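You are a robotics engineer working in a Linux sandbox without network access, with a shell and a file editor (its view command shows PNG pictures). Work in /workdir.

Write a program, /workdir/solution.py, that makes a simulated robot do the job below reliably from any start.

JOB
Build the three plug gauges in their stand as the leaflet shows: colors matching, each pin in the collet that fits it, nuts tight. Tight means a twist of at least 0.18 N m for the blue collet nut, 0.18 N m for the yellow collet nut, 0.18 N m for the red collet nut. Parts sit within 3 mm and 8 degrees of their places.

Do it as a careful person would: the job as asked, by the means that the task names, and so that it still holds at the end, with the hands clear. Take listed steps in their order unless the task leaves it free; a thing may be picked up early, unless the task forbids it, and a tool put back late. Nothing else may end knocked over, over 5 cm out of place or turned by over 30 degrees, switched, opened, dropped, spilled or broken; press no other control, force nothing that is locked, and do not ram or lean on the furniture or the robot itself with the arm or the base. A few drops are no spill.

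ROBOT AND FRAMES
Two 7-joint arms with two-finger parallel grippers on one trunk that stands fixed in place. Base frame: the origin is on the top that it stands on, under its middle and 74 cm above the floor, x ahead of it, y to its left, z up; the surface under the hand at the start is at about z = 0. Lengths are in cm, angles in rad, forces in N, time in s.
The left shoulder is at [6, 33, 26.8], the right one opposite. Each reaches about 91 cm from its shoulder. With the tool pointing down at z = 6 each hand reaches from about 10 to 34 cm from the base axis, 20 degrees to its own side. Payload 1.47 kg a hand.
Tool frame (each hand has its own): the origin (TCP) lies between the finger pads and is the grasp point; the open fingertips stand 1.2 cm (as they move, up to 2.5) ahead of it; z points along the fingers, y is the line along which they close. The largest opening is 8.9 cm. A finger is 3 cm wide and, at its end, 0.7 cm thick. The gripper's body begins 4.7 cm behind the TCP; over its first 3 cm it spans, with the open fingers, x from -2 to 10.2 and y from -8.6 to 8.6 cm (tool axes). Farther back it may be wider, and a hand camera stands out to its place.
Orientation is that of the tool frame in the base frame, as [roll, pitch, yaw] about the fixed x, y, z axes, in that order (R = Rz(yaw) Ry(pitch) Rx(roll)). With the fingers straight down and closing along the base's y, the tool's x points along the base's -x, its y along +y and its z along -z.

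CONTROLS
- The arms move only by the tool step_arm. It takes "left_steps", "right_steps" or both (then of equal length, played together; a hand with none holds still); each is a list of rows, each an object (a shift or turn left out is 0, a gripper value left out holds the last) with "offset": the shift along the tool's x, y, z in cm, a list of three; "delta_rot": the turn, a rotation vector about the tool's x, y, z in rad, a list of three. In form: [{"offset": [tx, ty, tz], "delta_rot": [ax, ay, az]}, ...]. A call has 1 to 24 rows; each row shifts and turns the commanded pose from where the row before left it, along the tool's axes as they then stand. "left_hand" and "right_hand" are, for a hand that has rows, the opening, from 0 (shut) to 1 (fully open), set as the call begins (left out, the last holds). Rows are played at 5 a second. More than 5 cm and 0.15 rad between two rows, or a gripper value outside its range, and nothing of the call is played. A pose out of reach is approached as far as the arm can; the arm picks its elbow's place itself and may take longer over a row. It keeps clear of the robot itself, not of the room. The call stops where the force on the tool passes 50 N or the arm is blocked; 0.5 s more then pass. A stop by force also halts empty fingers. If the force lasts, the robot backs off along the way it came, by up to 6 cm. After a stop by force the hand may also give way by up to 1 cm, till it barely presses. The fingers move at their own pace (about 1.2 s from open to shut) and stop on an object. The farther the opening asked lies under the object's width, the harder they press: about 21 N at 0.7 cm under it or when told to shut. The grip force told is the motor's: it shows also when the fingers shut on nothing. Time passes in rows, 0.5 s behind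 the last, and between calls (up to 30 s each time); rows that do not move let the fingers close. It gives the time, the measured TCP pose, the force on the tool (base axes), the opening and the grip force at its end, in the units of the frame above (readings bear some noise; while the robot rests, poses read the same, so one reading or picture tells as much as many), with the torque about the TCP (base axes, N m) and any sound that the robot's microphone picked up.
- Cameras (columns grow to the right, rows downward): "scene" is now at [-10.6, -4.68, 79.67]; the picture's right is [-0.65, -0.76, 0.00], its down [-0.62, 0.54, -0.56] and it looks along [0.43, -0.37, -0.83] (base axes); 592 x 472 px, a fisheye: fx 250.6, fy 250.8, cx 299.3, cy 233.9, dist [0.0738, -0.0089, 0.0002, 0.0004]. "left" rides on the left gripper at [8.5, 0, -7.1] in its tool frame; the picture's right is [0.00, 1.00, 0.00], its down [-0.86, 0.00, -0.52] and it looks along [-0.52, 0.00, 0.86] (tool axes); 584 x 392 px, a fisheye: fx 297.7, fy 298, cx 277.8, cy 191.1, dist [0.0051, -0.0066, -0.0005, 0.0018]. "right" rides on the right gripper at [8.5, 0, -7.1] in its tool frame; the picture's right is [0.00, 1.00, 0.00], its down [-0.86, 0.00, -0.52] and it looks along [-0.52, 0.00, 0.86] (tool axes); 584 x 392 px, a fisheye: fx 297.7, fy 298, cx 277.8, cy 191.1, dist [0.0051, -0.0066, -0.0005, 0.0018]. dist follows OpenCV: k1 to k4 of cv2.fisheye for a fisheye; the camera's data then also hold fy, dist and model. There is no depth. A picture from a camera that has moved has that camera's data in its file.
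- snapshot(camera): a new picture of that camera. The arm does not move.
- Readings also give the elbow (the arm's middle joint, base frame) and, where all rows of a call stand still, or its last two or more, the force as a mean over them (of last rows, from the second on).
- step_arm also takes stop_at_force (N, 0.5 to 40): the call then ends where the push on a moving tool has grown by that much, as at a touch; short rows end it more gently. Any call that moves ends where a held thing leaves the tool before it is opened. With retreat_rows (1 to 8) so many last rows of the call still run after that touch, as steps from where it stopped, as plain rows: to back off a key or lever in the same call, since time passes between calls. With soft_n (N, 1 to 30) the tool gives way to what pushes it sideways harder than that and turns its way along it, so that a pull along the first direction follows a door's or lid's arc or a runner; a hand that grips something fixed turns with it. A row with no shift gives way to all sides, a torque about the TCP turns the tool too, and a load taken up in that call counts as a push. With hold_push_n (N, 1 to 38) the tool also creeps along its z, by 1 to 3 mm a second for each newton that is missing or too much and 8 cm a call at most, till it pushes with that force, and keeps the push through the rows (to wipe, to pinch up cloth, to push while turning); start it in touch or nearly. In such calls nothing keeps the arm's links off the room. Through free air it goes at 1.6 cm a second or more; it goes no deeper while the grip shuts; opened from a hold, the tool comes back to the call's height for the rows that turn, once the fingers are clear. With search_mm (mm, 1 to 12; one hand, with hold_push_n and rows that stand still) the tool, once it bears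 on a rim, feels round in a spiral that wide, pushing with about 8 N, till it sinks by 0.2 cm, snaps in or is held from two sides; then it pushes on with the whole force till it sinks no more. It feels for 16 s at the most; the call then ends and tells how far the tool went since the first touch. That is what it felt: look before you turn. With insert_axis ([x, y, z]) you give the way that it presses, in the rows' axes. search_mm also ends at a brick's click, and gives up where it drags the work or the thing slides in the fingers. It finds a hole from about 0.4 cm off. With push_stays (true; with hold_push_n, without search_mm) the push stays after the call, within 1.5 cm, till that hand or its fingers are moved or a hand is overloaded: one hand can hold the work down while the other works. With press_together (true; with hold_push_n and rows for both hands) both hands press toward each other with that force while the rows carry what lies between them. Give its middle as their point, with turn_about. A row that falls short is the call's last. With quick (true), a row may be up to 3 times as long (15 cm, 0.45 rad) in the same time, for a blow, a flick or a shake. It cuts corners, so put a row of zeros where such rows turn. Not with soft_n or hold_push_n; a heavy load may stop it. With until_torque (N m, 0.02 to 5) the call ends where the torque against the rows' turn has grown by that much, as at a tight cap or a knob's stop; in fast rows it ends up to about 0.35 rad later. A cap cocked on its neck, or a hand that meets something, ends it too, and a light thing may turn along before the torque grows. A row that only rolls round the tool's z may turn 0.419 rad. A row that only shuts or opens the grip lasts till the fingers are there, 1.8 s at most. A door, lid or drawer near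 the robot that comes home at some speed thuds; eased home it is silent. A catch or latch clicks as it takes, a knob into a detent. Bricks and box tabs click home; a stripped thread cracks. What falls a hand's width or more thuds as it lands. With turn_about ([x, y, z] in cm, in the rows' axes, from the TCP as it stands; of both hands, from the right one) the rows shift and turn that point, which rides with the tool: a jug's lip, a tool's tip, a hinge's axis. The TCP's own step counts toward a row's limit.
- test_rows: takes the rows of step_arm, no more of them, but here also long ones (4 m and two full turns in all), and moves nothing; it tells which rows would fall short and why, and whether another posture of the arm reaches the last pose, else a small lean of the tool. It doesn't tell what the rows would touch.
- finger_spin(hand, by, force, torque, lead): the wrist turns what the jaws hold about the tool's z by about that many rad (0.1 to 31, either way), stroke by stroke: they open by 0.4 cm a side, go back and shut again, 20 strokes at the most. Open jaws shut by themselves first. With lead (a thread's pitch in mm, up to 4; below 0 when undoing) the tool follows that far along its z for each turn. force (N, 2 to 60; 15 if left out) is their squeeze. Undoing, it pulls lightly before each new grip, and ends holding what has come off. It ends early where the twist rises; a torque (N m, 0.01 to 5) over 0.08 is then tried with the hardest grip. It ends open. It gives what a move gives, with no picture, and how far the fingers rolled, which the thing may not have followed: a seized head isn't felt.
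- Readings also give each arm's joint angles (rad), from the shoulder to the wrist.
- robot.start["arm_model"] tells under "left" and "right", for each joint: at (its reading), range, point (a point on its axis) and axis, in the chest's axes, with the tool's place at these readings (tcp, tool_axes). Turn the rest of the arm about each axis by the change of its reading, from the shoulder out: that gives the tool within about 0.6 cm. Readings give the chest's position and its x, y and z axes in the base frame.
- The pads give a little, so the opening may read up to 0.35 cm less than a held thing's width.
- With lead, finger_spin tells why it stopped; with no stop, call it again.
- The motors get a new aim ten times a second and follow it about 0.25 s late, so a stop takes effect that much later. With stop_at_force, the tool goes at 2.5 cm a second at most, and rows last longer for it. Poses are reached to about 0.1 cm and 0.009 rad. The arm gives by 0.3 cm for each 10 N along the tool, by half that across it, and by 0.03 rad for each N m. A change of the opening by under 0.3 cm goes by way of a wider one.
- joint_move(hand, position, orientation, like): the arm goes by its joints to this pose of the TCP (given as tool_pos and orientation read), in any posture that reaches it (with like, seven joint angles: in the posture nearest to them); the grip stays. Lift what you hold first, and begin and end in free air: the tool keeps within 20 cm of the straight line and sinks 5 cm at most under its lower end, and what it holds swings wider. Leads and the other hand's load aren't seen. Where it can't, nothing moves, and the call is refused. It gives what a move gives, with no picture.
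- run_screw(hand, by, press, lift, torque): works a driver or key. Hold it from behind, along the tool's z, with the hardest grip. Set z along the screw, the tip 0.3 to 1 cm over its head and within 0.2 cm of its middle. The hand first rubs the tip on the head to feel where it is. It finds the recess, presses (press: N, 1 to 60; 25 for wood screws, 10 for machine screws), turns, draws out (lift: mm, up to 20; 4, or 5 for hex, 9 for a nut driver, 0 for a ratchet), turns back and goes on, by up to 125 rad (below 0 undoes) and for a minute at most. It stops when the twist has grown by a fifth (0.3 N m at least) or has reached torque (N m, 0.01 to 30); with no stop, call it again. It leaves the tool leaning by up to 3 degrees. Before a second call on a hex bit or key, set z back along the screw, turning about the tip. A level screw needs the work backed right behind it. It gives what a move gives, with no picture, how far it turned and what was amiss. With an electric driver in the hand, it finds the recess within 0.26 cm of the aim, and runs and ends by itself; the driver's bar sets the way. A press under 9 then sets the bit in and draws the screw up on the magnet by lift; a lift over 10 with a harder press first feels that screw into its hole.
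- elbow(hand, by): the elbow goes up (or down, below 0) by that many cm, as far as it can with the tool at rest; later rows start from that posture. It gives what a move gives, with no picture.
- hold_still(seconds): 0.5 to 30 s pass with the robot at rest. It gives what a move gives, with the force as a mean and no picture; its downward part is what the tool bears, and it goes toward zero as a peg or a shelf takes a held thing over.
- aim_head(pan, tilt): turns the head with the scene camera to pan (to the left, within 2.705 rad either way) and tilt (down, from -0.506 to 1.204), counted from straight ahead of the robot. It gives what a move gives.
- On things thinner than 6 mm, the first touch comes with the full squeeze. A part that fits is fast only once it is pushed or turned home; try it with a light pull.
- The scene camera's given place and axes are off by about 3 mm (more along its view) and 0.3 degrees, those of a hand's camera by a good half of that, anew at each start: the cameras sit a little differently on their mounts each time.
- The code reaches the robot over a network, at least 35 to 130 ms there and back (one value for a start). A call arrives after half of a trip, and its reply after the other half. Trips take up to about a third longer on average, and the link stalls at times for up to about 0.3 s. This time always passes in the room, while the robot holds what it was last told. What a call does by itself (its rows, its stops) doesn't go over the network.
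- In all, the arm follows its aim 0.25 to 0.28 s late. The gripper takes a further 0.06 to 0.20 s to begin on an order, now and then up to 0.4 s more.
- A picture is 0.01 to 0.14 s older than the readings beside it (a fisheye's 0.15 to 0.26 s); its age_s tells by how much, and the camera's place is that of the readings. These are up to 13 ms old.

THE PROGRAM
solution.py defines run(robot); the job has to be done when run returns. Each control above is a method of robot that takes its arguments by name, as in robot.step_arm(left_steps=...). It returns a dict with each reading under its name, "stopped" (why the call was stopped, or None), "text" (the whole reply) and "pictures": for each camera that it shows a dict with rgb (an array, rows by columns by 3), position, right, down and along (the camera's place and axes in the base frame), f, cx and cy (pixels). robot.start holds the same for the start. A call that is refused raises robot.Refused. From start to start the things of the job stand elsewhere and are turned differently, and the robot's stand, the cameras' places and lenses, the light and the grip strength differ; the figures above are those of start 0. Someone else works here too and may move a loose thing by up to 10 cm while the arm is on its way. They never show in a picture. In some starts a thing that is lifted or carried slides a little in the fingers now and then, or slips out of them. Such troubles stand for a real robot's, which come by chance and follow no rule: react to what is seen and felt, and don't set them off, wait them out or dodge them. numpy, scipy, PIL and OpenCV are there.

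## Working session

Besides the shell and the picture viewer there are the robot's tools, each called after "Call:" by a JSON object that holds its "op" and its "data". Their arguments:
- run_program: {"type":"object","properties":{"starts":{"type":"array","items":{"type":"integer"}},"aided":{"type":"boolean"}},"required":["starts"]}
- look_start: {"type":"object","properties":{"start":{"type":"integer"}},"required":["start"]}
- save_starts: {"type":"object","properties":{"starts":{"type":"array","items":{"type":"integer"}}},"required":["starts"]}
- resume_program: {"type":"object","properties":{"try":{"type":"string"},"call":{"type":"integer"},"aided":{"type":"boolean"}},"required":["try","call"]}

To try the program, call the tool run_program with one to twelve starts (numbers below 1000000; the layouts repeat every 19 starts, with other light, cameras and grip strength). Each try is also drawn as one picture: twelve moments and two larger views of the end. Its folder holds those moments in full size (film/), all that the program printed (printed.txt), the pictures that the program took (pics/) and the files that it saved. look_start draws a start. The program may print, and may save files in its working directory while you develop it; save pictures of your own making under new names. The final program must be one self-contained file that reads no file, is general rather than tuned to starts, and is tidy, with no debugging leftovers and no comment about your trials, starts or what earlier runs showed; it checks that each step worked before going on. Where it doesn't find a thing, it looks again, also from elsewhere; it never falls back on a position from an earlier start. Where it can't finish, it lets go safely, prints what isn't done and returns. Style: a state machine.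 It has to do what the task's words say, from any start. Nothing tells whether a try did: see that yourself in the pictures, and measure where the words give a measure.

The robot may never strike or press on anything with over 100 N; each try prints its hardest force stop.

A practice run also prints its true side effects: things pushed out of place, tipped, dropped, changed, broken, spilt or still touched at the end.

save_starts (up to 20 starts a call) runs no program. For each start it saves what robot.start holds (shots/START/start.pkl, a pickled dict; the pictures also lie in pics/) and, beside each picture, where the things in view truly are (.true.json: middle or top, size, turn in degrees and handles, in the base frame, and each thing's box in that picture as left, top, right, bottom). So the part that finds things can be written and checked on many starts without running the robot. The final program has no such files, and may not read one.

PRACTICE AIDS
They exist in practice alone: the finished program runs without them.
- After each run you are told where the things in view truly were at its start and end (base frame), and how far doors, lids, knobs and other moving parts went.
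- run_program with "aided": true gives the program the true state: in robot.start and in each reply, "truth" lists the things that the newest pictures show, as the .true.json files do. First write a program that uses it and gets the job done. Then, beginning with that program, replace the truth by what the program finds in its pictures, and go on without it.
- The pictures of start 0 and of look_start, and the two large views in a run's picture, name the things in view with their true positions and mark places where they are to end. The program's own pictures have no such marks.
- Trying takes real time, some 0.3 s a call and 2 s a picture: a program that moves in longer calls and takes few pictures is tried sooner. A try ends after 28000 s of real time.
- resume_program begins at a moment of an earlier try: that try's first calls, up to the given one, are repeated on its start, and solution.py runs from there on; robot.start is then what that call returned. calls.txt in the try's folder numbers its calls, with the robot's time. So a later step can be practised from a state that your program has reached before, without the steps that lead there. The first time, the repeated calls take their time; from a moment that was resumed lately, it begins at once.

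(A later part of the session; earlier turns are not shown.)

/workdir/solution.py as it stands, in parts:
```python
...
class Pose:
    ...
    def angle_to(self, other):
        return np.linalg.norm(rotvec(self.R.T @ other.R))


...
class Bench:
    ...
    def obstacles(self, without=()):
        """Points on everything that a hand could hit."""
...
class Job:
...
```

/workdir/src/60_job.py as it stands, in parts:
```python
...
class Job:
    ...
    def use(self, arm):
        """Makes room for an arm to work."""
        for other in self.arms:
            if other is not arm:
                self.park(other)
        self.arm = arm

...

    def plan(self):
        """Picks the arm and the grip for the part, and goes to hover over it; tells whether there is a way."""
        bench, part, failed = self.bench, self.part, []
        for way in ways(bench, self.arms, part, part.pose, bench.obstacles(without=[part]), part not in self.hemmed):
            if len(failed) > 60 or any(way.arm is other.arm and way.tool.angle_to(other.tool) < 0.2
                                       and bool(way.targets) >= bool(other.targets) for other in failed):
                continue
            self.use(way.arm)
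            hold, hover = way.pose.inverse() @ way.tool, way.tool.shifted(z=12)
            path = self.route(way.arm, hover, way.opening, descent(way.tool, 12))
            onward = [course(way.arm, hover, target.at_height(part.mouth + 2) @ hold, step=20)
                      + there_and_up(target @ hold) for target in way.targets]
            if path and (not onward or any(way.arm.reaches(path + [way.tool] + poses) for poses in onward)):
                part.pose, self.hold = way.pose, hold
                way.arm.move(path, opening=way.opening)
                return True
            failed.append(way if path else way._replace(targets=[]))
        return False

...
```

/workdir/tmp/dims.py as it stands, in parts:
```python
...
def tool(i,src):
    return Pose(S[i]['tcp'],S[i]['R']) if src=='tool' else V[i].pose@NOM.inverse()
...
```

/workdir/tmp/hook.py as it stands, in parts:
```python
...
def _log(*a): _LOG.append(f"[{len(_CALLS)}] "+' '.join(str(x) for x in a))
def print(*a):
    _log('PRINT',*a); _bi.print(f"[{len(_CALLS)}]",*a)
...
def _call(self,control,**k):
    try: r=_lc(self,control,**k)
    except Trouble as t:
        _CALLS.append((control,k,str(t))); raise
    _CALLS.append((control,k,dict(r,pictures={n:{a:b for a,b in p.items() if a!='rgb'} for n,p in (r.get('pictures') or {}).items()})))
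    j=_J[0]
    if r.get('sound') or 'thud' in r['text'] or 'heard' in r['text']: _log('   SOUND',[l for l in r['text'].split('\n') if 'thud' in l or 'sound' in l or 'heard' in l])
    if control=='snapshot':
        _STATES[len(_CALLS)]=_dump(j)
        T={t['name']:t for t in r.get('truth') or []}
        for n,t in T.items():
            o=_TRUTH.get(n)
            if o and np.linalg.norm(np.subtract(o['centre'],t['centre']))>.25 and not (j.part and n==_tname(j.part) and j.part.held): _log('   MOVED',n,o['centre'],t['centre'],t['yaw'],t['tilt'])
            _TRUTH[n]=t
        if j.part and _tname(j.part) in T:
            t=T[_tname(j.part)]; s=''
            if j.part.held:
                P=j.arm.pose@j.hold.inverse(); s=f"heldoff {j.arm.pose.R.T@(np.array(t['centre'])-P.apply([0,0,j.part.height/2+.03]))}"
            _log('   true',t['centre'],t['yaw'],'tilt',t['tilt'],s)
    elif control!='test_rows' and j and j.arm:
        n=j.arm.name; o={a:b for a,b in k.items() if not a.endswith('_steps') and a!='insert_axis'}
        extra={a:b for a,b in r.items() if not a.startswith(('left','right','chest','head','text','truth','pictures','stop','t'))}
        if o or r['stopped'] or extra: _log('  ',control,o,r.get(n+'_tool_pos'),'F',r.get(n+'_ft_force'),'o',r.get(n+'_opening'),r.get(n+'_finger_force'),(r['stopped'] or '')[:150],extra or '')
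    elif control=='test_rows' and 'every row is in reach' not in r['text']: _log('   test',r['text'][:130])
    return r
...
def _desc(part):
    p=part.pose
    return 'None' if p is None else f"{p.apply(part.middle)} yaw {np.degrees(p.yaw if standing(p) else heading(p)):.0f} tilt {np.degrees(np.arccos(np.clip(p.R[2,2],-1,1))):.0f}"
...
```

```bash
cd /workdir && cat src/30_arm.py; sed -n 420,549p src/60_job.py; cat tmp/hook_inject.py | head -40
```

```text
# ----------------------------------------------------------------------------
# The arms
# ----------------------------------------------------------------------------

class Trouble(Exception):
    """A step did not work; the state machine decides how to go on."""


class Link:
    """The robot's controls, with the newest readings kept."""

    def __init__(self, robot):
        self.robot, self.readings = robot, robot.start

    def __call__(self, control, **arguments):
        try:
            reply = getattr(self.robot, control)(**arguments)
        except self.robot.Refused as refusal:
            raise Trouble(f"{control} was refused: {refusal}") from None
        if "left_tool_pos" in reply:
            self.readings = reply
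        return reply


def fingertips(opening):
    """How far the fingertips stand ahead of the TCP."""
    return np.sqrt(5.5 ** 2 - (opening / 2 - 0.9) ** 2) - 2.99


def hand_boxes(opening):
    """The room that the gripper takes in its tool frame, fingers first, as rows of x0, x1, y0, y1, z0, z1."""
    half, tip = opening / 2, fingertips(opening)
    finger = [(1.5, 0.0, 0.8, tip - 1.2, tip), (1.5, 0.0, 1.4, tip - 3.2, tip - 1.2),
              (1.7, 0.0, 2.8, tip - 4.4, tip - 3.2), (1.9, 0.0, 4.2, tip - 7.6, tip - 4.4)]
    boxes = [[-x, x, *sorted((side * (half + y0), side * (half + y1))), z0, z1]
             for side in (-1, 1) for x, y0, y1, z0, z1 in finger]
    span = max(half + 4.2, 5.6)
    return np.array(boxes + [[-2.0, 2.0, -span, span, -11.0, -4.7], [0.0, 10.2, -4.6, 4.6, -11.0, -4.7],
                             [-4.0, 4.0, -5.2, 5.2, -19.0, -7.7], [-6.0, 6.0, -6.0, 6.0, -30.0, -19.0]])


Limbs = collections.namedtuple("Limbs", "elbow wrist roll bend twist")


class Arm:
    """One arm with its gripper and its camera."""

    def __init__(self, link, name):
        self.link, self.name = link, name
        model = link.robot.start["arm_model"][name]
        self.base = np.array(model["point"][0][:2], float)
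        self.side = np.sign(self.base[1])
        self.wrist_sense = -np.sign(np.dot(model["axis"][6], model["tool_axes"][2]))
        self.mount = self.pose.inverse() @ View(link.robot.start["pictures"][name]).pose

    def reading(self, what):
        return self.link.readings[f"{self.name}_{what}"]

    @property
    def pose(self):
        axes = Rotation.from_euler("xyz", self.reading("orientation")).as_matrix()
        return Pose(self.reading("tool_pos"), axes)

    @property
    def opening(self):
        return float(self.reading("opening"))

    def polar(self, point):
        """Distance and bearing of a point from this arm's base."""
        x, y = point[:2] - self.base
        return np.hypot(x, y), np.arctan2(y, x)

    def limbs(self, pose):
        """The arm at a tool pose with its elbow up: two joints, the forearm's roll, the hand's bend and twist."""
        shoulder, axis = np.r_[self.base, SHOULDER], pose.R[:, 2]
        flange = pose.apply([0, 0, -WRIST])
        offset = unit((flange - shoulder) * [1, 1, 0])
        for _ in range(3):
            wrist = flange - WRIST_OFFSET * offset
            reach, line = np.linalg.norm(wrist - shoulder), unit(wrist - shoulder)
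            along, hinge = (UPPER_ARM ** 2 - FOREARM ** 2 + reach ** 2) / (2 * reach), unit([line[1], -line[0], 0])
            elbow = shoulder + along * line + np.sqrt(max(UPPER_ARM ** 2 - along ** 2, 0)) * np.cross(hinge, line)
            forearm = unit(wrist - elbow - 0.22 * np.cross(hinge, wrist - elbow))
            offset = unit(forearm - axis * (forearm @ axis))
        roll = np.arccos(np.clip(np.cross(axis, offset) @ hinge, -1, 1))
        bend = np.arctan2(np.cross(axis, forearm) @ hinge, axis @ forearm)
        return Limbs(elbow, wrist, roll, bend, np.arctan2(offset @ pose.R[:, 1], offset @ pose.R[:, 0]))

    def strain(self, pose):
        """How awkward a pose is for the arm: 0 is easy, inf out of the question."""
        reach = np.linalg.norm(pose.apply([0, 0, -WRIST]) - [*self.base, SHOULDER])
        if not 16 < reach < 73:
            return np.inf
        roll, bend, twist = self.limbs(pose)[2:]
        if bend < LEAST_BEND + 0.05 or abs(twist) > 2.7:
            return np.inf
        excess = [25 - reach, reach - 58, abs(twist) - 2.2, roll - 1.2, 0.3 - bend]
        return np.maximum(excess, 0) @ [0.33, 0.2, 3, 3, 10]

    def forearm_gap(self, pose, points):
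        """How far the forearm stays from these points, its own base aside."""
        elbow, wrist = self.limbs(pose)[:2]
        points = points[(points[:, 2] > wrist[2] - 8) & (np.linalg.norm(points[:, :2] - self.base, axis=1) > 8)]
        along = np.clip((points - wrist) @ (elbow - wrist) / FOREARM ** 2, 0, 1)
        return np.linalg.norm(points - wrist - np.outer(along, elbow - wrist), axis=1).min(initial=np.inf) - 5.0

    def stance(self, radius, outward, z, swivel, lean=0.0):
        """A tool pose given about the base, mirrored for the two arms."""
        bearing = self.side * outward
        x, y = self.base + radius * np.array([np.cos(bearing), np.sin(bearing)])
        return tool_down(x, y, z, bearing + self.side * swivel, lean)

    def sweep(self, start, goal, nearest=22, step=8.0):
        """Poses from start to goal that pass in front of the base and stay within the wrist's range."""
        (r0, a0), (r1, a1) = self.polar(start.p), self.polar(goal.p)
        twist = self.limbs(start).twist
        if np.allclose(start.p[:2], self.pose.p[:2]) and start.angle_to(self.pose) < 0.01:
            joint = self.wrist_sense * self.reading("joint angles")[6]
            twist = joint + wrap(twist - joint)
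        spin = a1 - a0 + self.limbs(goal).twist - twist
        spin += wrap(goal.yaw - start.yaw - spin)
        lean0, lean1 = turn(z=-start.yaw) @ start.R, turn(z=-goal.yaw) @ goal.R
        span = np.clip(abs(a1 - a0), 1e-3, 3.0)
        count = int(np.clip(max(span / 0.25, abs(spin) / 0.8, np.linalg.norm(goal.p - start.p) / step), 1, 12))
        poses = []
        for share in np.arange(1, count) / count:
            radius = np.sin(span) / (np.sin(span * (1 - share)) / r0 + np.sin(span * share) / r1)
            radius, bearing = max(radius, nearest), a0 + (a1 - a0) * share
            x, y = self.base + radius * np.array([np.cos(bearing), np.sin(bearing)])
            lean = lean0 @ turn(*rotvec(lean0.T @ lean1) * share)
            poses.append(Pose([x, y, start.p[2] + (goal.p[2] - start.p[2]) * share],
                              turn(z=start.yaw + spin * share) @ lean))
        return poses + [goal]

    def rows(self, goals, stride, twist=0.14):
        rows, start = [], self.pose
        for goal in goals:
            shift, spin = goal.p - start.p, rotvec(start.R.T @ goal.R)
            count = int(max(1, np.ceil(np.linalg.norm(shift) / stride), np.ceil(np.linalg.norm(spin) / twist)))
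            for k in range(count):
                offset = (start.R @ turn(*spin * k / count)).T @ shift / count
                rows.append({"offset": offset.tolist(), "delta_rot": (spin / count).tolist()})
            start = goal
        return rows

    def reaches(self, goals):
        """Whether the arm can follow these poses without bending its hand over backwards, as far as one test goes."""
        bends = [self.limbs(pose).bend for pose in densely([self.pose, *goals])]
        if min(bends) < min(LEAST_BEND, bends[0] - 0.05):
            return False
        rows = self.rows(goals, 400, 4)[:24]
        count = np.sum(np.cumsum([np.linalg.norm(row["delta_rot"]) for row in rows]) < 12.4)
        reply = self.link("test_rows", **{f"{self.name}_steps": rows[:count]})
        return "every row is in reach" in reply["text"]

    def play(self, rows, opening=None, **options):
        """Plays rows, up to one that falls short; returns why they were stopped, if they were."""
        if opening is not None:
            options[f"{self.name}_hand"] = float(np.clip(opening / MAX_OPENING, 0, 1))
        for first in range(0, len(rows), 24):
            reply = self.link("step_arm", **{f"{self.name}_steps": rows[first:first + 24]}, **options)
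            if reply["stopped"] or "out of reach" in reply["text"]:
                return reply["stopped"]
        return None

    def move(self, goals, stride=3.2, rest=0, **options):
        stopped = self.play(self.rows(goals, stride) + [STILL] * rest, **options)
        if stopped or np.linalg.norm(self.pose.p - goals[-1].p) > 1.5 or self.pose.angle_to(goals[-1]) > 0.08:
            raise Trouble(f"the {self.name} arm did not get there ({stopped or 'out of reach'})")

    def settle(self, goal, tolerance=0.07):
        """Corrects in small steps till the tool stands at goal."""
        for _ in range(5):
            if np.linalg.norm((goal.p - self.pose.p) * [1, 1, 0.4]) < tolerance and self.pose.angle_to(goal) < 0.012:
                break
            self.move([goal], stride=0.6, rest=1)

    def shift(self, offset, stride=1.0, **options):
        """A straight move along the base's axes; returns why it was stopped, if it was."""
        return self.play(self.rows([self.pose.shifted(*offset)], stride), **options)

    def grip(self, opening):
        self.play([STILL] * 3, opening=opening)
        for _ in range(4):
            before = self.opening
            self.play([STILL])
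            if abs(self.opening - before) < 0.06:
                break

    def straighten(self):
        """Brings the elbow up over the shoulder, with the tool where it is."""
        if np.abs(np.subtract(self.reading("joint angles"), REST_POSTURE)[:3]).max() > 0.6:
            with contextlib.suppress(Trouble):
                self.link("joint_move", hand=self.name, position=self.reading("tool_pos"),
                          orientation=self.reading("orientation"), like=REST_POSTURE)

    def look(self):
        """A picture from the resting hand, with its fingers marked as hiding things."""
        self.play([STILL] * 2)
        picture = self.link("snapshot", camera=self.name)["pictures"][self.name]
        view = View(picture, self.pose @ self.mount)
        view.tool = self.pose
        fingers = hand_boxes(self.opening)[:FINGER_BOXES + 1] + [-0.1, 0.1, -0.03, 0.03, -0.1, 0.1]
        view.blockers = [(view.tool, [box(*limits) for limits in fingers])]
        return view

    def confirm(self):
        part = self.part
        z = self.bench.in_gauge(part, [self.arm.look()])
        if z is None or z > part.seat + 0.4 and part.name == "nut":
            raise Trouble("it is not seen in its place")
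        if z > part.seat + 0.4:
            return self.press
        part.seated, part.tried = True, []
        return self.choose

    def press(self):
        """Pushes a part that stands in its gauge home with the shut fingertips, and feels that it is there."""
        part = self.part
        tool = self.stand_over(part.seat + part.height + fingertips(0.0), 0.0)
        arm, above = self.arm, part.mouth - part.seat
        arm.grip(0.0)
        arm.settle(tool.shifted(z=above), 0.12)
        if arm.shift([0, 0, -above - 0.5], stride=0.25, stop_at_force=4):
            arm.play([STILL] * 4, hold_push_n=7)
        above = arm.pose.p[2] - tool.p[2]
        arm.move([arm.pose.shifted(z=4)], stride=1.0)
        if abs(above) > 0.3:
            raise Trouble(f"its top is {above:+.1f} cm from where it should be")
        part.seated, part.pose = True, self.bench.socket(part.colour, part.seat)
        return self.choose

    def set_down(self):
        """Puts the held part on an open place from which it can be taken straight to its gauge."""
        bench, part = self.bench, self.part
        obstacles, plain = bench.obstacles(without=[part]), [style for style in STYLES if style[2:] == (0, SLACK)]
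        targets = []
        for _, target in set_downs(bench, self.arm, part, self.hold, resting_leans(part, self.hold)):
            if len(targets) < 12 and all(part.apart(target, other) > part.height / 2 for other in targets):
                targets.append(target)

        def promising(target):
            pose = part.resting(target.R, target.apply(part.middle) * [1, 1, 0])
            way = next(ways(bench, self.arms, part, pose, obstacles, styles=plain), None)
            return way is not None and bool(way.targets)

        for target in itertools.chain(filter(promising, targets), targets):
            if self.travel(self.arm, (target @ self.hold).shifted(z=LIFT), then=there_and_up(target @ self.hold)):
                break
        else:
            raise Trouble("there is no place to put it down")
        for z in target.p[2] + np.array([-0.1, 0.15]):
            if self.foot() > z + 0.1:
                self.arm.shift([0, 0, z - self.foot()], stride=0.3, stop_at_force=3)
        self.let_go(target)
        if part in self.hemmed:
            self.hemmed.remove(part)
        part.doubtful, part.leads = True, [target.p]
        part.setbacks += 1
        return self.choose

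    def tighten(self):
        bench, part = self.bench, self.part
        width = np.ptp(part.corners[:, 1])
        tool = self.stand_over(part.pose.p[2] + part.pinch - 1 + fingertips(width), width + SLACK, stroke=2.1)
        arm = self.arm
        arm.settle(tool.shifted(z=2.5), 0.12)
        arm.move([tool], stride=0.5, stop_at_force=6)
        arm.settle(tool)
        if part.tried:
            self.link("finger_spin", hand=arm.name, by=-1.5, force=30, lead=-10 * PITCH)
        turned, stopped = 0.0, None
        while turned < 32 and not stopped:
            reply = self.link("finger_spin", hand=arm.name, by=4 * np.pi, force=15, torque=TWIST, lead=10 * PITCH)
            turned, stopped = turned + max(reply["fingers rolled"], 1.0), reply["stopped"]
        arm.move(way_up(arm, bench.obstacles(), arm.pose.p[2] + 6.5), stride=1.0, opening=width + SLACK)
        z = bench.in_gauge(part, [arm.look()])
        if z is None:
            part.seated = False
            raise Trouble("it is not seen in its place")
        part.pose = part.pose.at_height(z)
        if "torque asked" not in (stopped or "") or z > NUT_HOME + 0.25:
            raise Trouble("it has not come tight")
        self.tight.add(part)
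        return self.choose

    # ---- states: setbacks and the end

    def recover(self):
        """Tries again with a part that is still held; else gets clear and looks everything over."""
        arm, part = self.arm, self.part
        if part:
            part.setbacks += 1
            part.doubtful = not part.seated and not self.bench.in_block(part)
        if self.laden and arm.opening < 0.4:
            part.held = False
            part.leads.insert(0, arm.pose.p * [1, 1, 0])
            if not self.bench.in_block(part):
                part.pose, part.doubtful = None, True
        elif part and arm:
            part.tried.append(arm.pose)
        if self.laden and part.setbacks < PATIENCE:
            self.bench.holes.pop(part.colour if part.name == "pin" else None, None)
            arm.shift([0, 0, LIFT], stride=1.0)
            return self.carry if part.setbacks % 3 and not self.unsure else self.set_down
        self.withdraw()
        return self.survey

    def withdraw(self):
        """Lowers whatever is held till it rests, opens the fingers and lifts the hand."""
        arm = self.arm
        if self.laden:
            arm.shift([0, 0, -self.part.floor(arm.pose @ self.hold.inverse())], stride=0.5, stop_at_force=4)
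            self.part.held, self.part.pose = False, None
        if arm:
            if 0.4 < arm.opening and arm.reading("finger_force") > 3:
                arm.grip(min(arm.opening + SLACK, MAX_OPENING))
            arm.shift([0, 0, np.clip(22 - arm.pose.p[2], 0.1, 12)], stride=1.5)

    def finish(self):
        with contextlib.suppress(Trouble):
            self.withdraw()
        for arm in self.arms:
            with contextlib.suppress(Trouble):
                self.park(arm)

    def report(self):
        undone = [f"the {part} is not in its place" for part in self.bench.parts if not part.seated]
        undone += [f"the {part} is not tight" for part in self.bench.parts
                   if part.name == "nut" and part.seated and part not in self.tight]
        print("Not done: " + "; ".join(undone) if undone else "All three gauges are built and their nuts are tight.")


def run(robot):
    Job(robot).run()


# ---- DEV: own drops, to practise the recovery
_rng=[None]; _todo=[None]
_move=Arm.move
def _mv(self,goals,stride=4.0,rest=0,**o):
    j=_J[0]; f=_sys._getframe(2).f_code.co_name if _sys._getframe(1).f_code.co_name=='travel' else ''
    if _rng[0] is None:
        _rng[0]=np.random.default_rng(int(abs(np.sum(j.link.robot.start['pictures']['scene']['position']))*1000))
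        _todo[0]=[f"{c} {n}" for n,k in _KINDS for c in _rng[0].permutation(list(BORES))[:k]]
    if f=='carry' and str(j.part) in _todo[0] and j.part not in j.hemmed:
        _todo[0].remove(str(j.part)); rows=self.rows(goals,stride); k=int(_rng[0].uniform(*_SHARE)*len(rows))
        if j.part.name=='pin' and not _first: _first.append(1); k=0; rows=[]
        if k: self.play(rows[:k])
        _log('DROP',j.part,k,'of',len(rows),(self.pose@j.hold.inverse()).p); _bi.print('DROP',j.part,(self.pose@j.hold.inverse()).p)
        self.play(rows[k:k+3]+[STILL]*3,opening=self.opening+1.5); self.shift([0,0,9],stride=3); self.grip(0.0)
        raise Trouble('dropped on purpose')
    return _move(self,goals,stride,rest,**o)
Arm.move=_mv
_first=[]; _KINDS=[('pin',2),('nut',1)]; _SHARE=(0.5,0.95)
```

```bash
cd /workdir && cat > tmp/hook_stop.py <<'EOF'


_mr=Job.make_room
def _stop(self):
    _bi.print('STOP at make_room',self.part,_desc(self.part)); raise RuntimeError('stop')
_stop.__name__='make_room'
Job.make_room=_stop
_ways=ways
def ways(*a,**k):
    for w in _ways(*a,**k):
        if _sys._getframe(1).f_code.co_name=='plan': _log('   way',f'{w.cost:.1f}',w.arm.name,w.tool.p,f'yaw {w.tool.yaw:.2f} lean {w.tool.lean:.2f}',len(w.targets))
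        yield w
EOF
cat src/*.py tmp/hook.py tmp/hook_stop.py > solution.py
```

```text
(no output)
```

Call:
{"op": "resume_program", "data": {"try": "035_start178", "call": 87}}

```text
start 178: the program ran to its end; ended at 136 s after 0 calls; force stops 0; side effects: none; picture: runs/036_start178/film.png
truly, at the start (base frame, cm): blue gauge handle middle [19.6, 26.5, 4.1], turned -155.0 degrees; blue collet middle [20.3, 4.3, 1.5], turned -145.0 degrees; thin gauge pin middle [43.3, -23.3, 3.7], turned -79.0 degrees; yellow gauge handle middle [16.3, -0.3, 4.1], turned -14.0 degrees; yellow collet middle [35.7, 12.6, 1.5], turned 50.0 degrees; medium gauge pin middle [41.5, -14.4, 3.7], turned -79.0 degrees; red gauge handle middle [27.9, 26.3, 4.1], turned -144.0 degrees; red collet middle [43.9, 4.9, 1.5], turned 10.0 degrees; thick gauge pin middle [42.4, -18.9, 3.7], turned -79.0 degrees; blue collet nut middle [31.9, -24.7, 1.2], turned 124.0 degrees; yellow collet nut middle [13.2, -7.1, 1.2], turned 22.0 degrees; red collet nut middle [42.5, -5.6, 1.2], turned 57.0 degrees; leaflet middle [59.8, 2.1, 13.3], turned -90.0 degrees; pin block middle [42.4, -18.9, 1.3], turned -79.0 degrees; mug middle [62.5, 40.0, 4.8], turned 50.0 degrees
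truly, at the end (base frame, cm): blue gauge handle middle [15.1, 29.6, 1.2], turned -10.0 degrees; blue collet middle [20.3, 4.3, 1.5], turned -145.0 degrees; thin gauge pin middle [43.3, -23.3, 3.7], turned -79.0 degrees; yellow gauge handle middle [16.3, -0.3, 4.1], turned -14.0 degrees; yellow collet middle [35.7, 12.6, 1.5], turned 50.0 degrees; medium gauge pin middle [41.5, -14.4, 3.7], turned -79.0 degrees; red gauge handle middle [27.9, 26.3, 4.1], turned -144.0 degrees; red collet middle [43.9, 4.9, 1.5], turned 10.0 degrees; thick gauge pin middle [42.4, -18.9, 3.7], turned -79.0 degrees; blue collet nut middle [31.9, -24.7, 1.2], turned 124.0 degrees; yellow collet nut middle [13.2, -7.1, 1.2], turned 22.0 degrees; red collet nut middle [42.5, -5.6, 1.2], turned 57.0 degrees; pin block middle [42.4, -18.9, 1.3], turned -79.0 degrees; mug middle [62.5, 40.0, 4.8], turned 50.0 degrees
[0] Traceback (most recent call last):
  File "solution.py", line 2100, in run
    try: Job(robot).run()
         ~~~^^^^^^^
  File "solution.py", line 1475, in __init__
    self.arms = [Arm(self.link, name) for name in ("left", "right")]
                 ~~~^^^^^^^^^^^^^^^^^
  File "solution.py", line 560, in __init__
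    self.mount = self.pose.inverse() @ View(link.robot.start["pictures"][name]).pose
                                            ~~~~~~~~~~~~~~~~~~~~~~~~~~~~^^^^^^
KeyError: 'left'
```

```bash
cd /workdir; ls tmp/*.py tmp/*.sh | tr '\n' ' '; tail -30 runs/034*/solution.py
```

```text
tmp/build.sh tmp/cam.py tmp/dev.py tmp/dims.py tmp/dims2.py tmp/dr.py tmp/exp1.py tmp/exp2.py tmp/exp3.py tmp/exp4.py tmp/exp5.py tmp/exp_base.py tmp/hook.py tmp/hook_166.py tmp/hook_166b.py tmp/hook_drop.py tmp/hook_inject.py tmp/hook_inject_old.py tmp/hook_park.py tmp/hook_stop.py tmp/layouts.py tmp/lg.sh tmp/lib0.py tmp/mont.py tmp/redump.py tmp/rl.py tmp/sol017.py tmp/st.py tmp/sv.py tmp/t1.py tmp/t10.py tmp/t100.py tmp/t101.py tmp/t102.py tmp/t103.py tmp/t104.py tmp/t105.py tmp/t11.py tmp/t2.py tmp/t20.py tmp/t21.py tmp/t22.py tmp/t23.py tmp/t24.py tmp/t3.py tmp/t30.py tmp/t31.py tmp/t32.py tmp/t33.py tmp/t34.py tmp/t35.py tmp/t36.py tmp/t4.py tmp/t40.py tmp/t41.py tmp/t42.py tmp/t43.py tmp/t44.py tmp/t45.py tmp/t46.py tmp/t47.py tmp/t48.py tmp/t49.py tmp/t5.py tmp/t50.py tmp/t51.py tmp/t52.py tmp/t53.py tmp/t54.py tmp/t55.py tmp/t56.py tmp/t57.py tmp/t58.py tmp/t59.py tmp/t6.py tmp/t60.py tmp/t61.py tmp/t62.py tmp/t7.py tmp/t70.py tmp/t71.py tmp/t72.py tmp/t73.py tmp/t74.py tmp/t75.py tmp/t76.py tmp/t77.py tmp/t78.py tmp/t79.py tmp/t8.py tmp/t80.py tmp/t81.py tmp/t82.py tmp/t83.py tmp/t84.py tmp/t85.py tmp/t86.py tmp/t87.py tmp/t88.py tmp/t89.py tmp/t9.py tmp/t90.py tmp/t91.py tmp/t92.py tmp/t93.py tmp/t94.py tmp/t95.py tmp/t96.py tmp/t97.py tmp/t98.py tmp/t99.py         if name=='measure_hold': _log('   hold',self.hold.p,f'lean {self.hold.lean:.3f}',np.array(_SUP[-8:]))
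        if name=='plan' and r:
            r_=self.part.pose@self.hold; _log('   plan',self.arm.name,r_.p,f'yaw {r_.yaw:.2f} lean {r_.lean:.2f} hold {self.hold.p} {self.hold.lean:.2f} cpu {_time.process_time()-t0:.1f}')
        return r
    g.__name__=name; setattr(Job,name,g)
_INJECT={}
for _n in 'survey calibrate examine approach locate plan grasp carry insert confirm press tighten recover finish set_down make_room measure_hold look_around'.split():
    if hasattr(Job,_n): _state(_n)
def run(robot):
    try: Job(robot).run()
    except Exception: print(_tb.format_exc()[-900:])
    else: print('t',_J[0].link.readings['t'],'cpu',round(_time.process_time()))
    finally:
        _pickle.dump(_STATES,open('states.pkl','wb'))
        open('log.txt','w').write('\n'.join(_LOG)+'\n')
        _pickle.dump((dict(robot.start,pictures={n:{a:b for a,b in p.items() if a!='rgb'} for n,p in robot.start['pictures'].items()}),_CALLS),open('calls.pkl','wb'))

def run(robot):
    robot.start.setdefault('arm_model',{'left': {'at': [-1.06552, -0.40719, 0.86499, 2.19946, 0.32533, 1.23203, 2.78694], 'range': [[-3.05433, 3.05433], [-2.02458, 2.05949], [-3.05433, 3.05433], [-0.05236, 3.15905], [-3.05433, 3.05433], [-1.65806, 3.10669], [-3.05433, 3.05433]], 'point': [[6.0, 33.0, 0.0], [6.0, 33.0, 0.0], [0.38, 22.85, 26.91], [5.39, 23.65, 28.26], [38.84, 33.39, 23.8], [38.84, 33.39, 23.8], [45.96, 36.02, 14.1]], 'axis': [[0.0, 0.0, -1.0], [-0.8751, 0.484, 0.0], [0.1917, 0.3466, -0.9182], [-0.2294, 0.9255, 0.3014], [-0.8845, -0.3274, 0.3322], [-0.3472, 0.9378, -0.0001], [0.0, 0.0001, 1.0]], 'slides': [False, False, False, False, False, False, False], 'tcp': [45.96, 36.02, -0.88], 'tool_axes': [[-1.0, 0.0001, 0.0], [0.0001, 1.0, -0.0001], [0.0, -0.0001, -1.0]]}, 'right': {'at': [0.63373, -0.1042, -0.12514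, 2.08584, -0.01414, 1.15907, -2.62672], 'range': [[-3.05433, 3.05433], [-2.02458, 2.05949], [-3.05433, 3.05433], [-0.05236, 3.15905], [-3.05433, 3.05433], [-1.65806, 3.10669], [-3.05433, 3.05433]], 'point': [[6.0, -33.0, 0.0], [6.0, -33.0, 0.0], [3.54, -34.81, 29.14], [8.11, -32.27, 29.69], [38.18, -15.38, 23.09], [38.18, -15.38, 23.09], [44.79, -11.63, 13.39]], 'axis': [[0.0, 0.0, 1.0], [-0.5922, 0.8058, 0.0], [-0.0839, -0.0616, 0.9946], [-0.4875, 0.873, 0.013], [0.7976, 0.4514, -0.4001], [-0.4925, 0.8703, 0.0], [0.0001, 0.0001, -1.0]], 'slides': [False, False, False, False, False, False, False], 'tcp': [44.79, -11.63, -1.59], 'tool_axes': [[-1.0, 0.0, -0.0001], [0.0, 1.0, 0.0001], [0.0001, 0.0001, -1.0]]}})
    robot.start['pictures']={n:robot.snapshot(camera=n)['pictures'][n] for n in('left','right')}
    j=Job(robot); _J[0]=j
    b=j.bench; arm=j.arm=j.arms[1]
    b.stand=upright(16.5,10,0,0); b.sockets=dict(zip(BORES,SOCKETS))
    for p in b.parts:
        if p.name!='nut' or p.colour=='blue': p.seated=True; p.pose=b.socket(p.colour,p.seat if p.name!='nut' else 8.4)
    s=arm.pose; print(s.p,s.yaw,arm.opening,arm.reading('joint angles'),arm.reading('elbow'),j.arms[0].reading('elbow'))
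    part=j.part=b.gauge('blue')[3]; part.pose=part.pose.at_height(8.85)
    arm.move(way_up(arm, b.obstacles(), arm.pose.p[2] + 6.5), stride=1.0, opening=3.14 + SLACK)
    print(arm.pose.p,arm.pose.yaw,b.in_gauge(part,[arm.look()]))
    j.park(arm); print(arm.pose.p)
```

```bash
cd /workdir && grep "robot.start.setdefault('arm_model'" runs/034*/solution.py > tmp/armmodel.txt && cat >> tmp/hook_stop.py <<EOF
_run0=run
def run(robot):
$(cat tmp/armmodel.txt)
    robot.start['pictures']={n:robot.snapshot(camera=n)['pictures'][n] for n in('left','right')}
    _run0(robot)
EOF
sed -e "s/r\['text'\]\[:130\]/r['text'][:330]/" tmp/hook.py > tmp/hook_long.py; cat src/*.py tmp/hook_long.py tmp/hook_stop.py > solution.py
```

```text
(no output)
```

Call:
{"op": "resume_program", "data": {"try": "035_start178", "call": 87}}

```text
start 178: the program ran to its end; ended at 254 s after 87 calls; force stops 0; side effects: none; picture: runs/037_start178/film.png
truly, at the start (base frame, cm): blue gauge handle middle [19.6, 26.5, 4.1], turned -155.0 degrees; blue collet middle [20.3, 4.3, 1.5], turned -145.0 degrees; thin gauge pin middle [43.3, -23.3, 3.7], turned -79.0 degrees; yellow gauge handle middle [16.3, -0.3, 4.1], turned -14.0 degrees; yellow collet middle [35.7, 12.6, 1.5], turned 50.0 degrees; medium gauge pin middle [41.5, -14.4, 3.7], turned -79.0 degrees; red gauge handle middle [27.9, 26.3, 4.1], turned -144.0 degrees; red collet middle [43.9, 4.9, 1.5], turned 10.0 degrees; thick gauge pin middle [42.4, -18.9, 3.7], turned -79.0 degrees; blue collet nut middle [31.9, -24.7, 1.2], turned 124.0 degrees; yellow collet nut middle [13.2, -7.1, 1.2], turned 22.0 degrees; red collet nut middle [42.5, -5.6, 1.2], turned 57.0 degrees; leaflet middle [59.8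, 2.1, 13.3], turned -90.0 degrees; pin block middle [42.4, -18.9, 1.3], turned -79.0 degrees; mug middle [62.5, 40.0, 4.8], turned 50.0 degrees
truly, at the end (base frame, cm): blue gauge handle middle [15.1, 29.6, 1.2], turned -10.0 degrees; blue collet middle [20.3, 4.3, 1.5], turned -145.0 degrees; thin gauge pin middle [43.3, -23.3, 3.7], turned -79.0 degrees; yellow gauge handle middle [16.3, -0.3, 4.1], turned -14.0 degrees; yellow collet middle [35.7, 12.6, 1.5], turned 50.0 degrees; medium gauge pin middle [41.5, -14.4, 3.7], turned -79.0 degrees; red gauge handle middle [27.9, 26.3, 4.1], turned -144.0 degrees; red collet middle [43.9, 4.9, 1.5], turned 10.0 degrees; thick gauge pin middle [42.4, -18.9, 3.7], turned -79.0 degrees; blue collet nut middle [31.9, -24.7, 1.2], turned 124.0 degrees; yellow collet nut middle [13.2, -7.1, 1.2], turned 22.0 degrees; red collet nut middle [42.5, -5.6, 1.2], turned 57.0 degrees; pin block middle [42.4, -18.9, 1.3], turned -79.0 degrees; mug middle [62.5, 40.0, 4.8], turned 50.0 degrees
STOP at make_room blue handle [15.14 29.62  1.19] yaw 127 tilt 90
[85] Traceback (most recent call last):
  File "solution.py", line 2100, in run
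    try: Job(robot).run()
         ~~~~~~~~~~~~~~^^
  File "solution.py", line 1492, in run
    state = state()
  File "solution.py", line 2111, in _stop
    _bi.print('STOP at make_room',self.part,_desc(self.part)); raise RuntimeError('stop')
                                                               ^^^^^^^^^^^^^^^^^^^^^^^^^^
RuntimeError: stop
```

```bash
cd /workdir; tail -70 runs/037_start178/log.txt | cut -c1-400
```

```text
[0] SURVEY   t=135.7
[19]    fit map_table [ 0.35  0.15 -0.01] sup 0.52 seen 0.46
[19]    find_block True 
[19]    find_parts doubtful ['blue handle']
[19] CALIBRATE   t=156.7
[35]    fit calibrate [-0.07  0.05  0.    0.09 -0.02  0.03  0.    0.    0.  ] sup 0.96 seen 0.99
[39]    joint_move {'hand': 'left', 'position': [30.78, 43.65, 35.77], 'orientation': [-3.138, -0.452, -1.642], 'like': [-0.4, -0.5, 0.0, 2.1, -0.3, 1.7, -2.1]} [30.78, 43.67, 35.76] F [-0.4, -0.1, 0.1] o 8.89 0.0  
[55]    fit calibrate [ 0.01 -0.01 -0.    0.12  0.14  0.19  0.   -0.   -0.  ] sup 0.95 seen 0.99
[55]    hemmed [] {'blue': 4.5, 'yellow': -4.5, 'red': 0.0}
[55] EXAMINE blue handle right t=212.6
[59]    joint_move {'hand': 'right', 'position': [30.79, -43.67, 36.0], 'orientation': [3.14, -0.45, 1.639], 'like': [-0.4, -0.5, 0.0, 2.1, -0.3, 1.7, -2.1]} [30.81, -43.73, 35.96] F [-0.5, -0.1, 0.7] o 8.89 0.1  
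[61]    step_arm {'left_hand': 0.6741573033707865} [20.15, 29.81, 17.1] F [-0.7, -0.7, 0.1] o 5.98 0.0  
[65]    step_arm {'left_hand': 0.6741573033707865} [15.11, 17.95, 21.99] F [0.0, -1.0, -0.5] o 5.98 0.0  
[67]    find_parts doubtful ['blue handle']
[67]    identify True [15.14 29.62  1.19] yaw 127 tilt 90
[67] APPROACH blue handle left t=244.0
[67]    way 35.0 right [15.6  29.01  2.9 ] yaw 2.22 lean -0.25 0
[70]    test right hand would fall short: row 11, 12, 13, 14, 15 (row 11: the arm would meet the robot's body; short by 17.7 cm and 0.0 rad; no clear posture reaches the last pose from here; it does with the tool turned by [0.087, 0.506, 0.087] rad about the base axes)
[71]    test right hand would fall short: row 11, 12, 13, 14, 15 (row 11: the arm would meet the other arm; short by 16.7 cm and 0.0 rad; no clear posture reaches the last pose from here; it does with the tool turned by [0.087, 0.506, 0.087] rad about the base axes)
[72]    test right hand would fall short: row 11, 12, 13, 14, 15 (row 11: the arm would meet the robot's body; short by 17.9 cm and 0.0 rad; no clear posture reaches the last pose from here; it does with the tool turned by [0.087, 0.506, 0.087] rad about the base axes)
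[73]    test right hand would fall short: row 11, 12, 13, 14, 15 (row 11: the arm would meet the robot's body; short by 17.0 cm and 0.0 rad; no clear posture reaches the last pose from here; it does with the tool turned by [0.087, 0.506, 0.087] rad about the base axes)
[73]    way 37.0 right [15.6  29.01  2.9 ] yaw 2.22 lean -0.25 0
[73]    way 37.5 right [15.65 28.94  3.01] yaw 2.22 lean -0.50 0
[74]    test right hand would fall short: row 13, 14, 15 (row 13: the arm would meet the robot's body; short by 0.8 cm and 0.0 rad; no clear posture reaches the last pose from here; it does with the tool turned by [-0.244, 0.017, 0.087] rad about the base axes)
[75]    test right hand would fall short: row 13, 14, 15 (row 13: the arm would meet the robot's body; short by 0.8 cm and 0.0 rad; no clear posture reaches the last pose from here; it does with the tool turned by [-0.244, 0.017, 0.087] rad about the base axes)
[76]    test right hand would fall short: row 11, 12, 13, 14, 15 (row 11: the arm would meet the robot's body; short by 16.8 cm and 0.0 rad; no clear posture reaches the last pose from here; it does with the tool turned by [-0.244, 0.017, 0.087] rad about the base axes)
[77]    test right hand would fall short: row 11, 12, 13, 14, 15 (row 11: the arm would meet the robot's body; short by 17.2 cm and 0.0 rad; no clear posture reaches the last pose from here; it does with the tool turned by [-0.244, 0.017, 0.087] rad about the base axes)
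[77]    way 37.6 right [16.35 28.02  2.89] yaw 2.22 lean -0.25 0
[77]    way 38.1 left [15.65 28.94  3.01] yaw 2.22 lean -0.50 0
[78]    test left hand would fall short: row 7, 8, 9 (row 7: the arm would meet the robot's body; short by 1.5 cm and 0.0 rad; no clear posture reaches the last pose from here; it does with the tool turned by [-0.489, 0.035, 0.175] rad about the base axes)
[79]    test left hand would fall short: row 7, 8, 9 (row 7: the arm would meet the robot's body; short by 1.5 cm and 0.0 rad; no clear posture reaches the last pose from here; it does with the tool turned by [-0.489, 0.035, 0.175] rad about the base axes)
[80]    test left hand would fall short: row 6, 7, 8, 9 (row 6: the arm would meet the robot's body; short by 2.5 cm and 0.0 rad; no clear posture reaches the last pose from here; it does with the tool turned by [-0.489, 0.035, 0.175] rad about the base axes)
[81]    test left hand would fall short: row 5, 6, 7, 8, 9 (row 5: the arm would meet the robot's body; short by 2.2 cm and 0.0 rad; no clear posture reaches the last pose from here; it does with the tool turned by [-0.489, 0.035, 0.175] rad about the base axes)
[81]    way 38.7 right [15.65 28.94  3.01] yaw 2.22 lean -0.50 0
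[81]    way 39.3 left [15.65 28.94  3.01] yaw 2.22 lean -0.50 0
[81]    way 39.6 right [16.35 28.02  2.89] yaw 2.22 lean -0.25 0
[81]    way 40.1 left [16.35 28.02  2.89] yaw 2.22 lean -0.25 0
[82]    test left hand would fall short: row 9 (row 9: the arm would meet the robot's body; short by 0.6 cm and 0.0 rad; another posture of the arm reaches the last pose)
[83]    test left hand would fall short: row 9 (row 9: the arm would meet the robot's body; short by 0.5 cm and 0.0 rad; another posture of the arm reaches the last pose)
[84]    test left hand would fall short: row 9 (row 9: the arm would meet the robot's body; short by 0.6 cm and 0.0 rad; another posture of the arm reaches the last pose)
[85]    test left hand would fall short: row 9 (row 9: the arm would meet the robot's body; short by 0.6 cm and 0.0 rad; another posture of the arm reaches the last pose)
[85]    way 40.8 right [16.41 27.94  3.01] yaw 2.22 lean -0.50 0
[85]    way 40.8 left [16.41 27.94  3.01] yaw 2.22 lean -0.50 0
[85]    way 42.1 left [16.35 28.02  2.89] yaw 2.22 lean -0.25 0
[85]    way 42.8 right [16.41 27.94  3.01] yaw 2.22 lean -0.50 0
[85]    way 42.8 left [16.41 27.94  3.01] yaw 2.22 lean -0.50 0
[85] PRINT Traceback (most recent call last):
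  File "solution.py", line 2100, in run
    try: Job(robot).run()
         ~~~~~~~~~~~~~~^^
  File "solution.py", line 1492, in run
    state = state()
  File "solution.py", line 2111, in _stop
    _bi.print('STOP at make_room',self.part,_desc(self.part)); raise RuntimeError('stop')
                                                               ^^^^^^^^^^^^^^^^^^^^^^^^^^
RuntimeError: stop
```

```bash
cd /workdir && python3 - <<'EOF'
p='src/60_job.py'
s=open(p).read()
old=s[s.index("    def plan(self):"):s.index("            self.use(way.arm)\n            hold, hover")]
new='''    def plan(self):
        """Picks the arm and the grip for the part, and goes to hover over it; tells whether there is a way.

        A grip that is turned like one that failed waits for a second round, where it is tried if it lies elsewhere.
        """
        bench, part, failed = self.bench, self.part, []
        options = ways(bench, self.arms, part, part.pose, bench.obstacles(without=[part]), part not in self.hemmed)
        rounds = zip((np.inf, 0.5), itertools.tee(options))
        for near, way in ((near, way) for near, batch in rounds for way in batch):
            if len(failed) > 60 or any(way.arm is other.arm and way.tool.angle_to(other.tool) < 0.2
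                                       and np.linalg.norm(way.tool.p - other.tool.p) < near
                                       and bool(way.targets) >= bool(other.targets) for other in failed):
                continue
'''
s=s.replace(old,new)
open(p,'w').write(s)
EOF
cat > tmp/hook_stop2.py <<EOF


_ch=Job.choose
def _stop(self):
    if self.bench.parts[0].seated or self.setbacks>2:
        _bi.print('STOP',self.bench.parts[0],self.bench.parts[0].seated); raise RuntimeError('stop')
    return _ch(self)
_stop.__name__='choose'
Job.choose=_stop
_ways=ways
def ways(*a,**k):
    for w in _ways(*a,**k):
        yield w
_run0=run
def run(robot):
$(cat tmp/armmodel.txt)
    robot.start['pictures']={n:robot.snapshot(camera=n)['pictures'][n] for n in('left','right')}
    _run0(robot)
EOF
cat src/*.py tmp/hook_long.py tmp/hook_stop2.py > solution.py; python3 -c "import ast;ast.parse(open('solution.py').read())"; awk 'length>120' src/*.py
```

```text
(no output)
```

Call:
{"op": "resume_program", "data": {"try": "035_start178", "call": 87}}

```text
start 178: the program ran to its end; ended at 553 s after 685 calls; force stops 0; side effects: none; picture: runs/038_start178/film.png
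truly, at the start (base frame, cm): blue gauge handle middle [19.6, 26.5, 4.1], turned -155.0 degrees; blue collet middle [20.3, 4.3, 1.5], turned -145.0 degrees; thin gauge pin middle [43.3, -23.3, 3.7], turned -79.0 degrees; yellow gauge handle middle [16.3, -0.3, 4.1], turned -14.0 degrees; yellow collet middle [35.7, 12.6, 1.5], turned 50.0 degrees; medium gauge pin middle [41.5, -14.4, 3.7], turned -79.0 degrees; red gauge handle middle [27.9, 26.3, 4.1], turned -144.0 degrees; red collet middle [43.9, 4.9, 1.5], turned 10.0 degrees; thick gauge pin middle [42.4, -18.9, 3.7], turned -79.0 degrees; blue collet nut middle [31.9, -24.7, 1.2], turned 124.0 degrees; yellow collet nut middle [13.2, -7.1, 1.2], turned 22.0 degrees; red collet nut middle [42.5, -5.6, 1.2], turned 57.0 degrees; leaflet middle [59.8, 2.1, 13.3], turned -90.0 degrees; pin block middle [42.4, -18.9, 1.3], turned -79.0 degrees; mug middle [62.5, 40.0, 4.8], turned 50.0 degrees
truly, at the end (base frame, cm): blue gauge handle middle [23.5, 28.0, 1.2], turned -19.0 degrees; blue collet middle [20.3, 4.3, 1.5], turned -145.0 degrees; thin gauge pin middle [43.3, -23.3, 3.7], turned -79.0 degrees; yellow gauge handle middle [16.3, -0.3, 4.1], turned -14.0 degrees; yellow collet middle [35.7, 12.6, 1.5], turned 50.0 degrees; medium gauge pin middle [41.5, -14.4, 3.7], turned -79.0 degrees; red gauge handle middle [32.5, 25.8, 1.2], turned -96.0 degrees; red collet middle [43.9, 4.9, 1.5], turned 10.0 degrees; thick gauge pin middle [42.4, -18.9, 3.7], turned -79.0 degrees; blue collet nut middle [31.9, -24.7, 1.2], turned 124.0 degrees; yellow collet nut middle [13.2, -7.1, 1.2], turned 22.0 degrees; red collet nut middle [42.5, -5.6, 1.2], turned 57.0 degrees; pin block middle [42.4, -18.9, 1.3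], turned -79.0 degrees; mug middle [62.5, 40.0, 4.8], turned 50.0 degrees
[101] carry (blue handle): it does not sit in the fingers as it should
[134] set_down (blue handle): there is no place to put it down
[167] set_down (blue handle): there is no place to put it down
[230] set_down (blue handle): there is no place to put it down
[295] set_down (blue handle): there is no place to put it down
[360] set_down (blue handle): there is no place to put it down
[425] set_down (blue handle): there is no place to put it down
[490] set_down (blue handle): there is no place to put it down
[555] set_down (blue handle): there is no place to put it down
[620] set_down (blue handle): there is no place to put it down
STOP blue handle False
[683] Traceback (most recent call last):
  File "solution.py", line 2106, in run
    try: Job(robot).run()
         ~~~~~~~~~~~~~~^^
  File "solution.py", line 1492, in run
    state = state()
  File "solution.py", line 2118, in _stop
    _bi.print('STOP',self.bench.parts[0],self.bench.parts[0].seated); raise RuntimeError('stop')
                                                                      ^^^^^^^^^^^^^^^^^^^^^^^^^^
RuntimeError: stop
```

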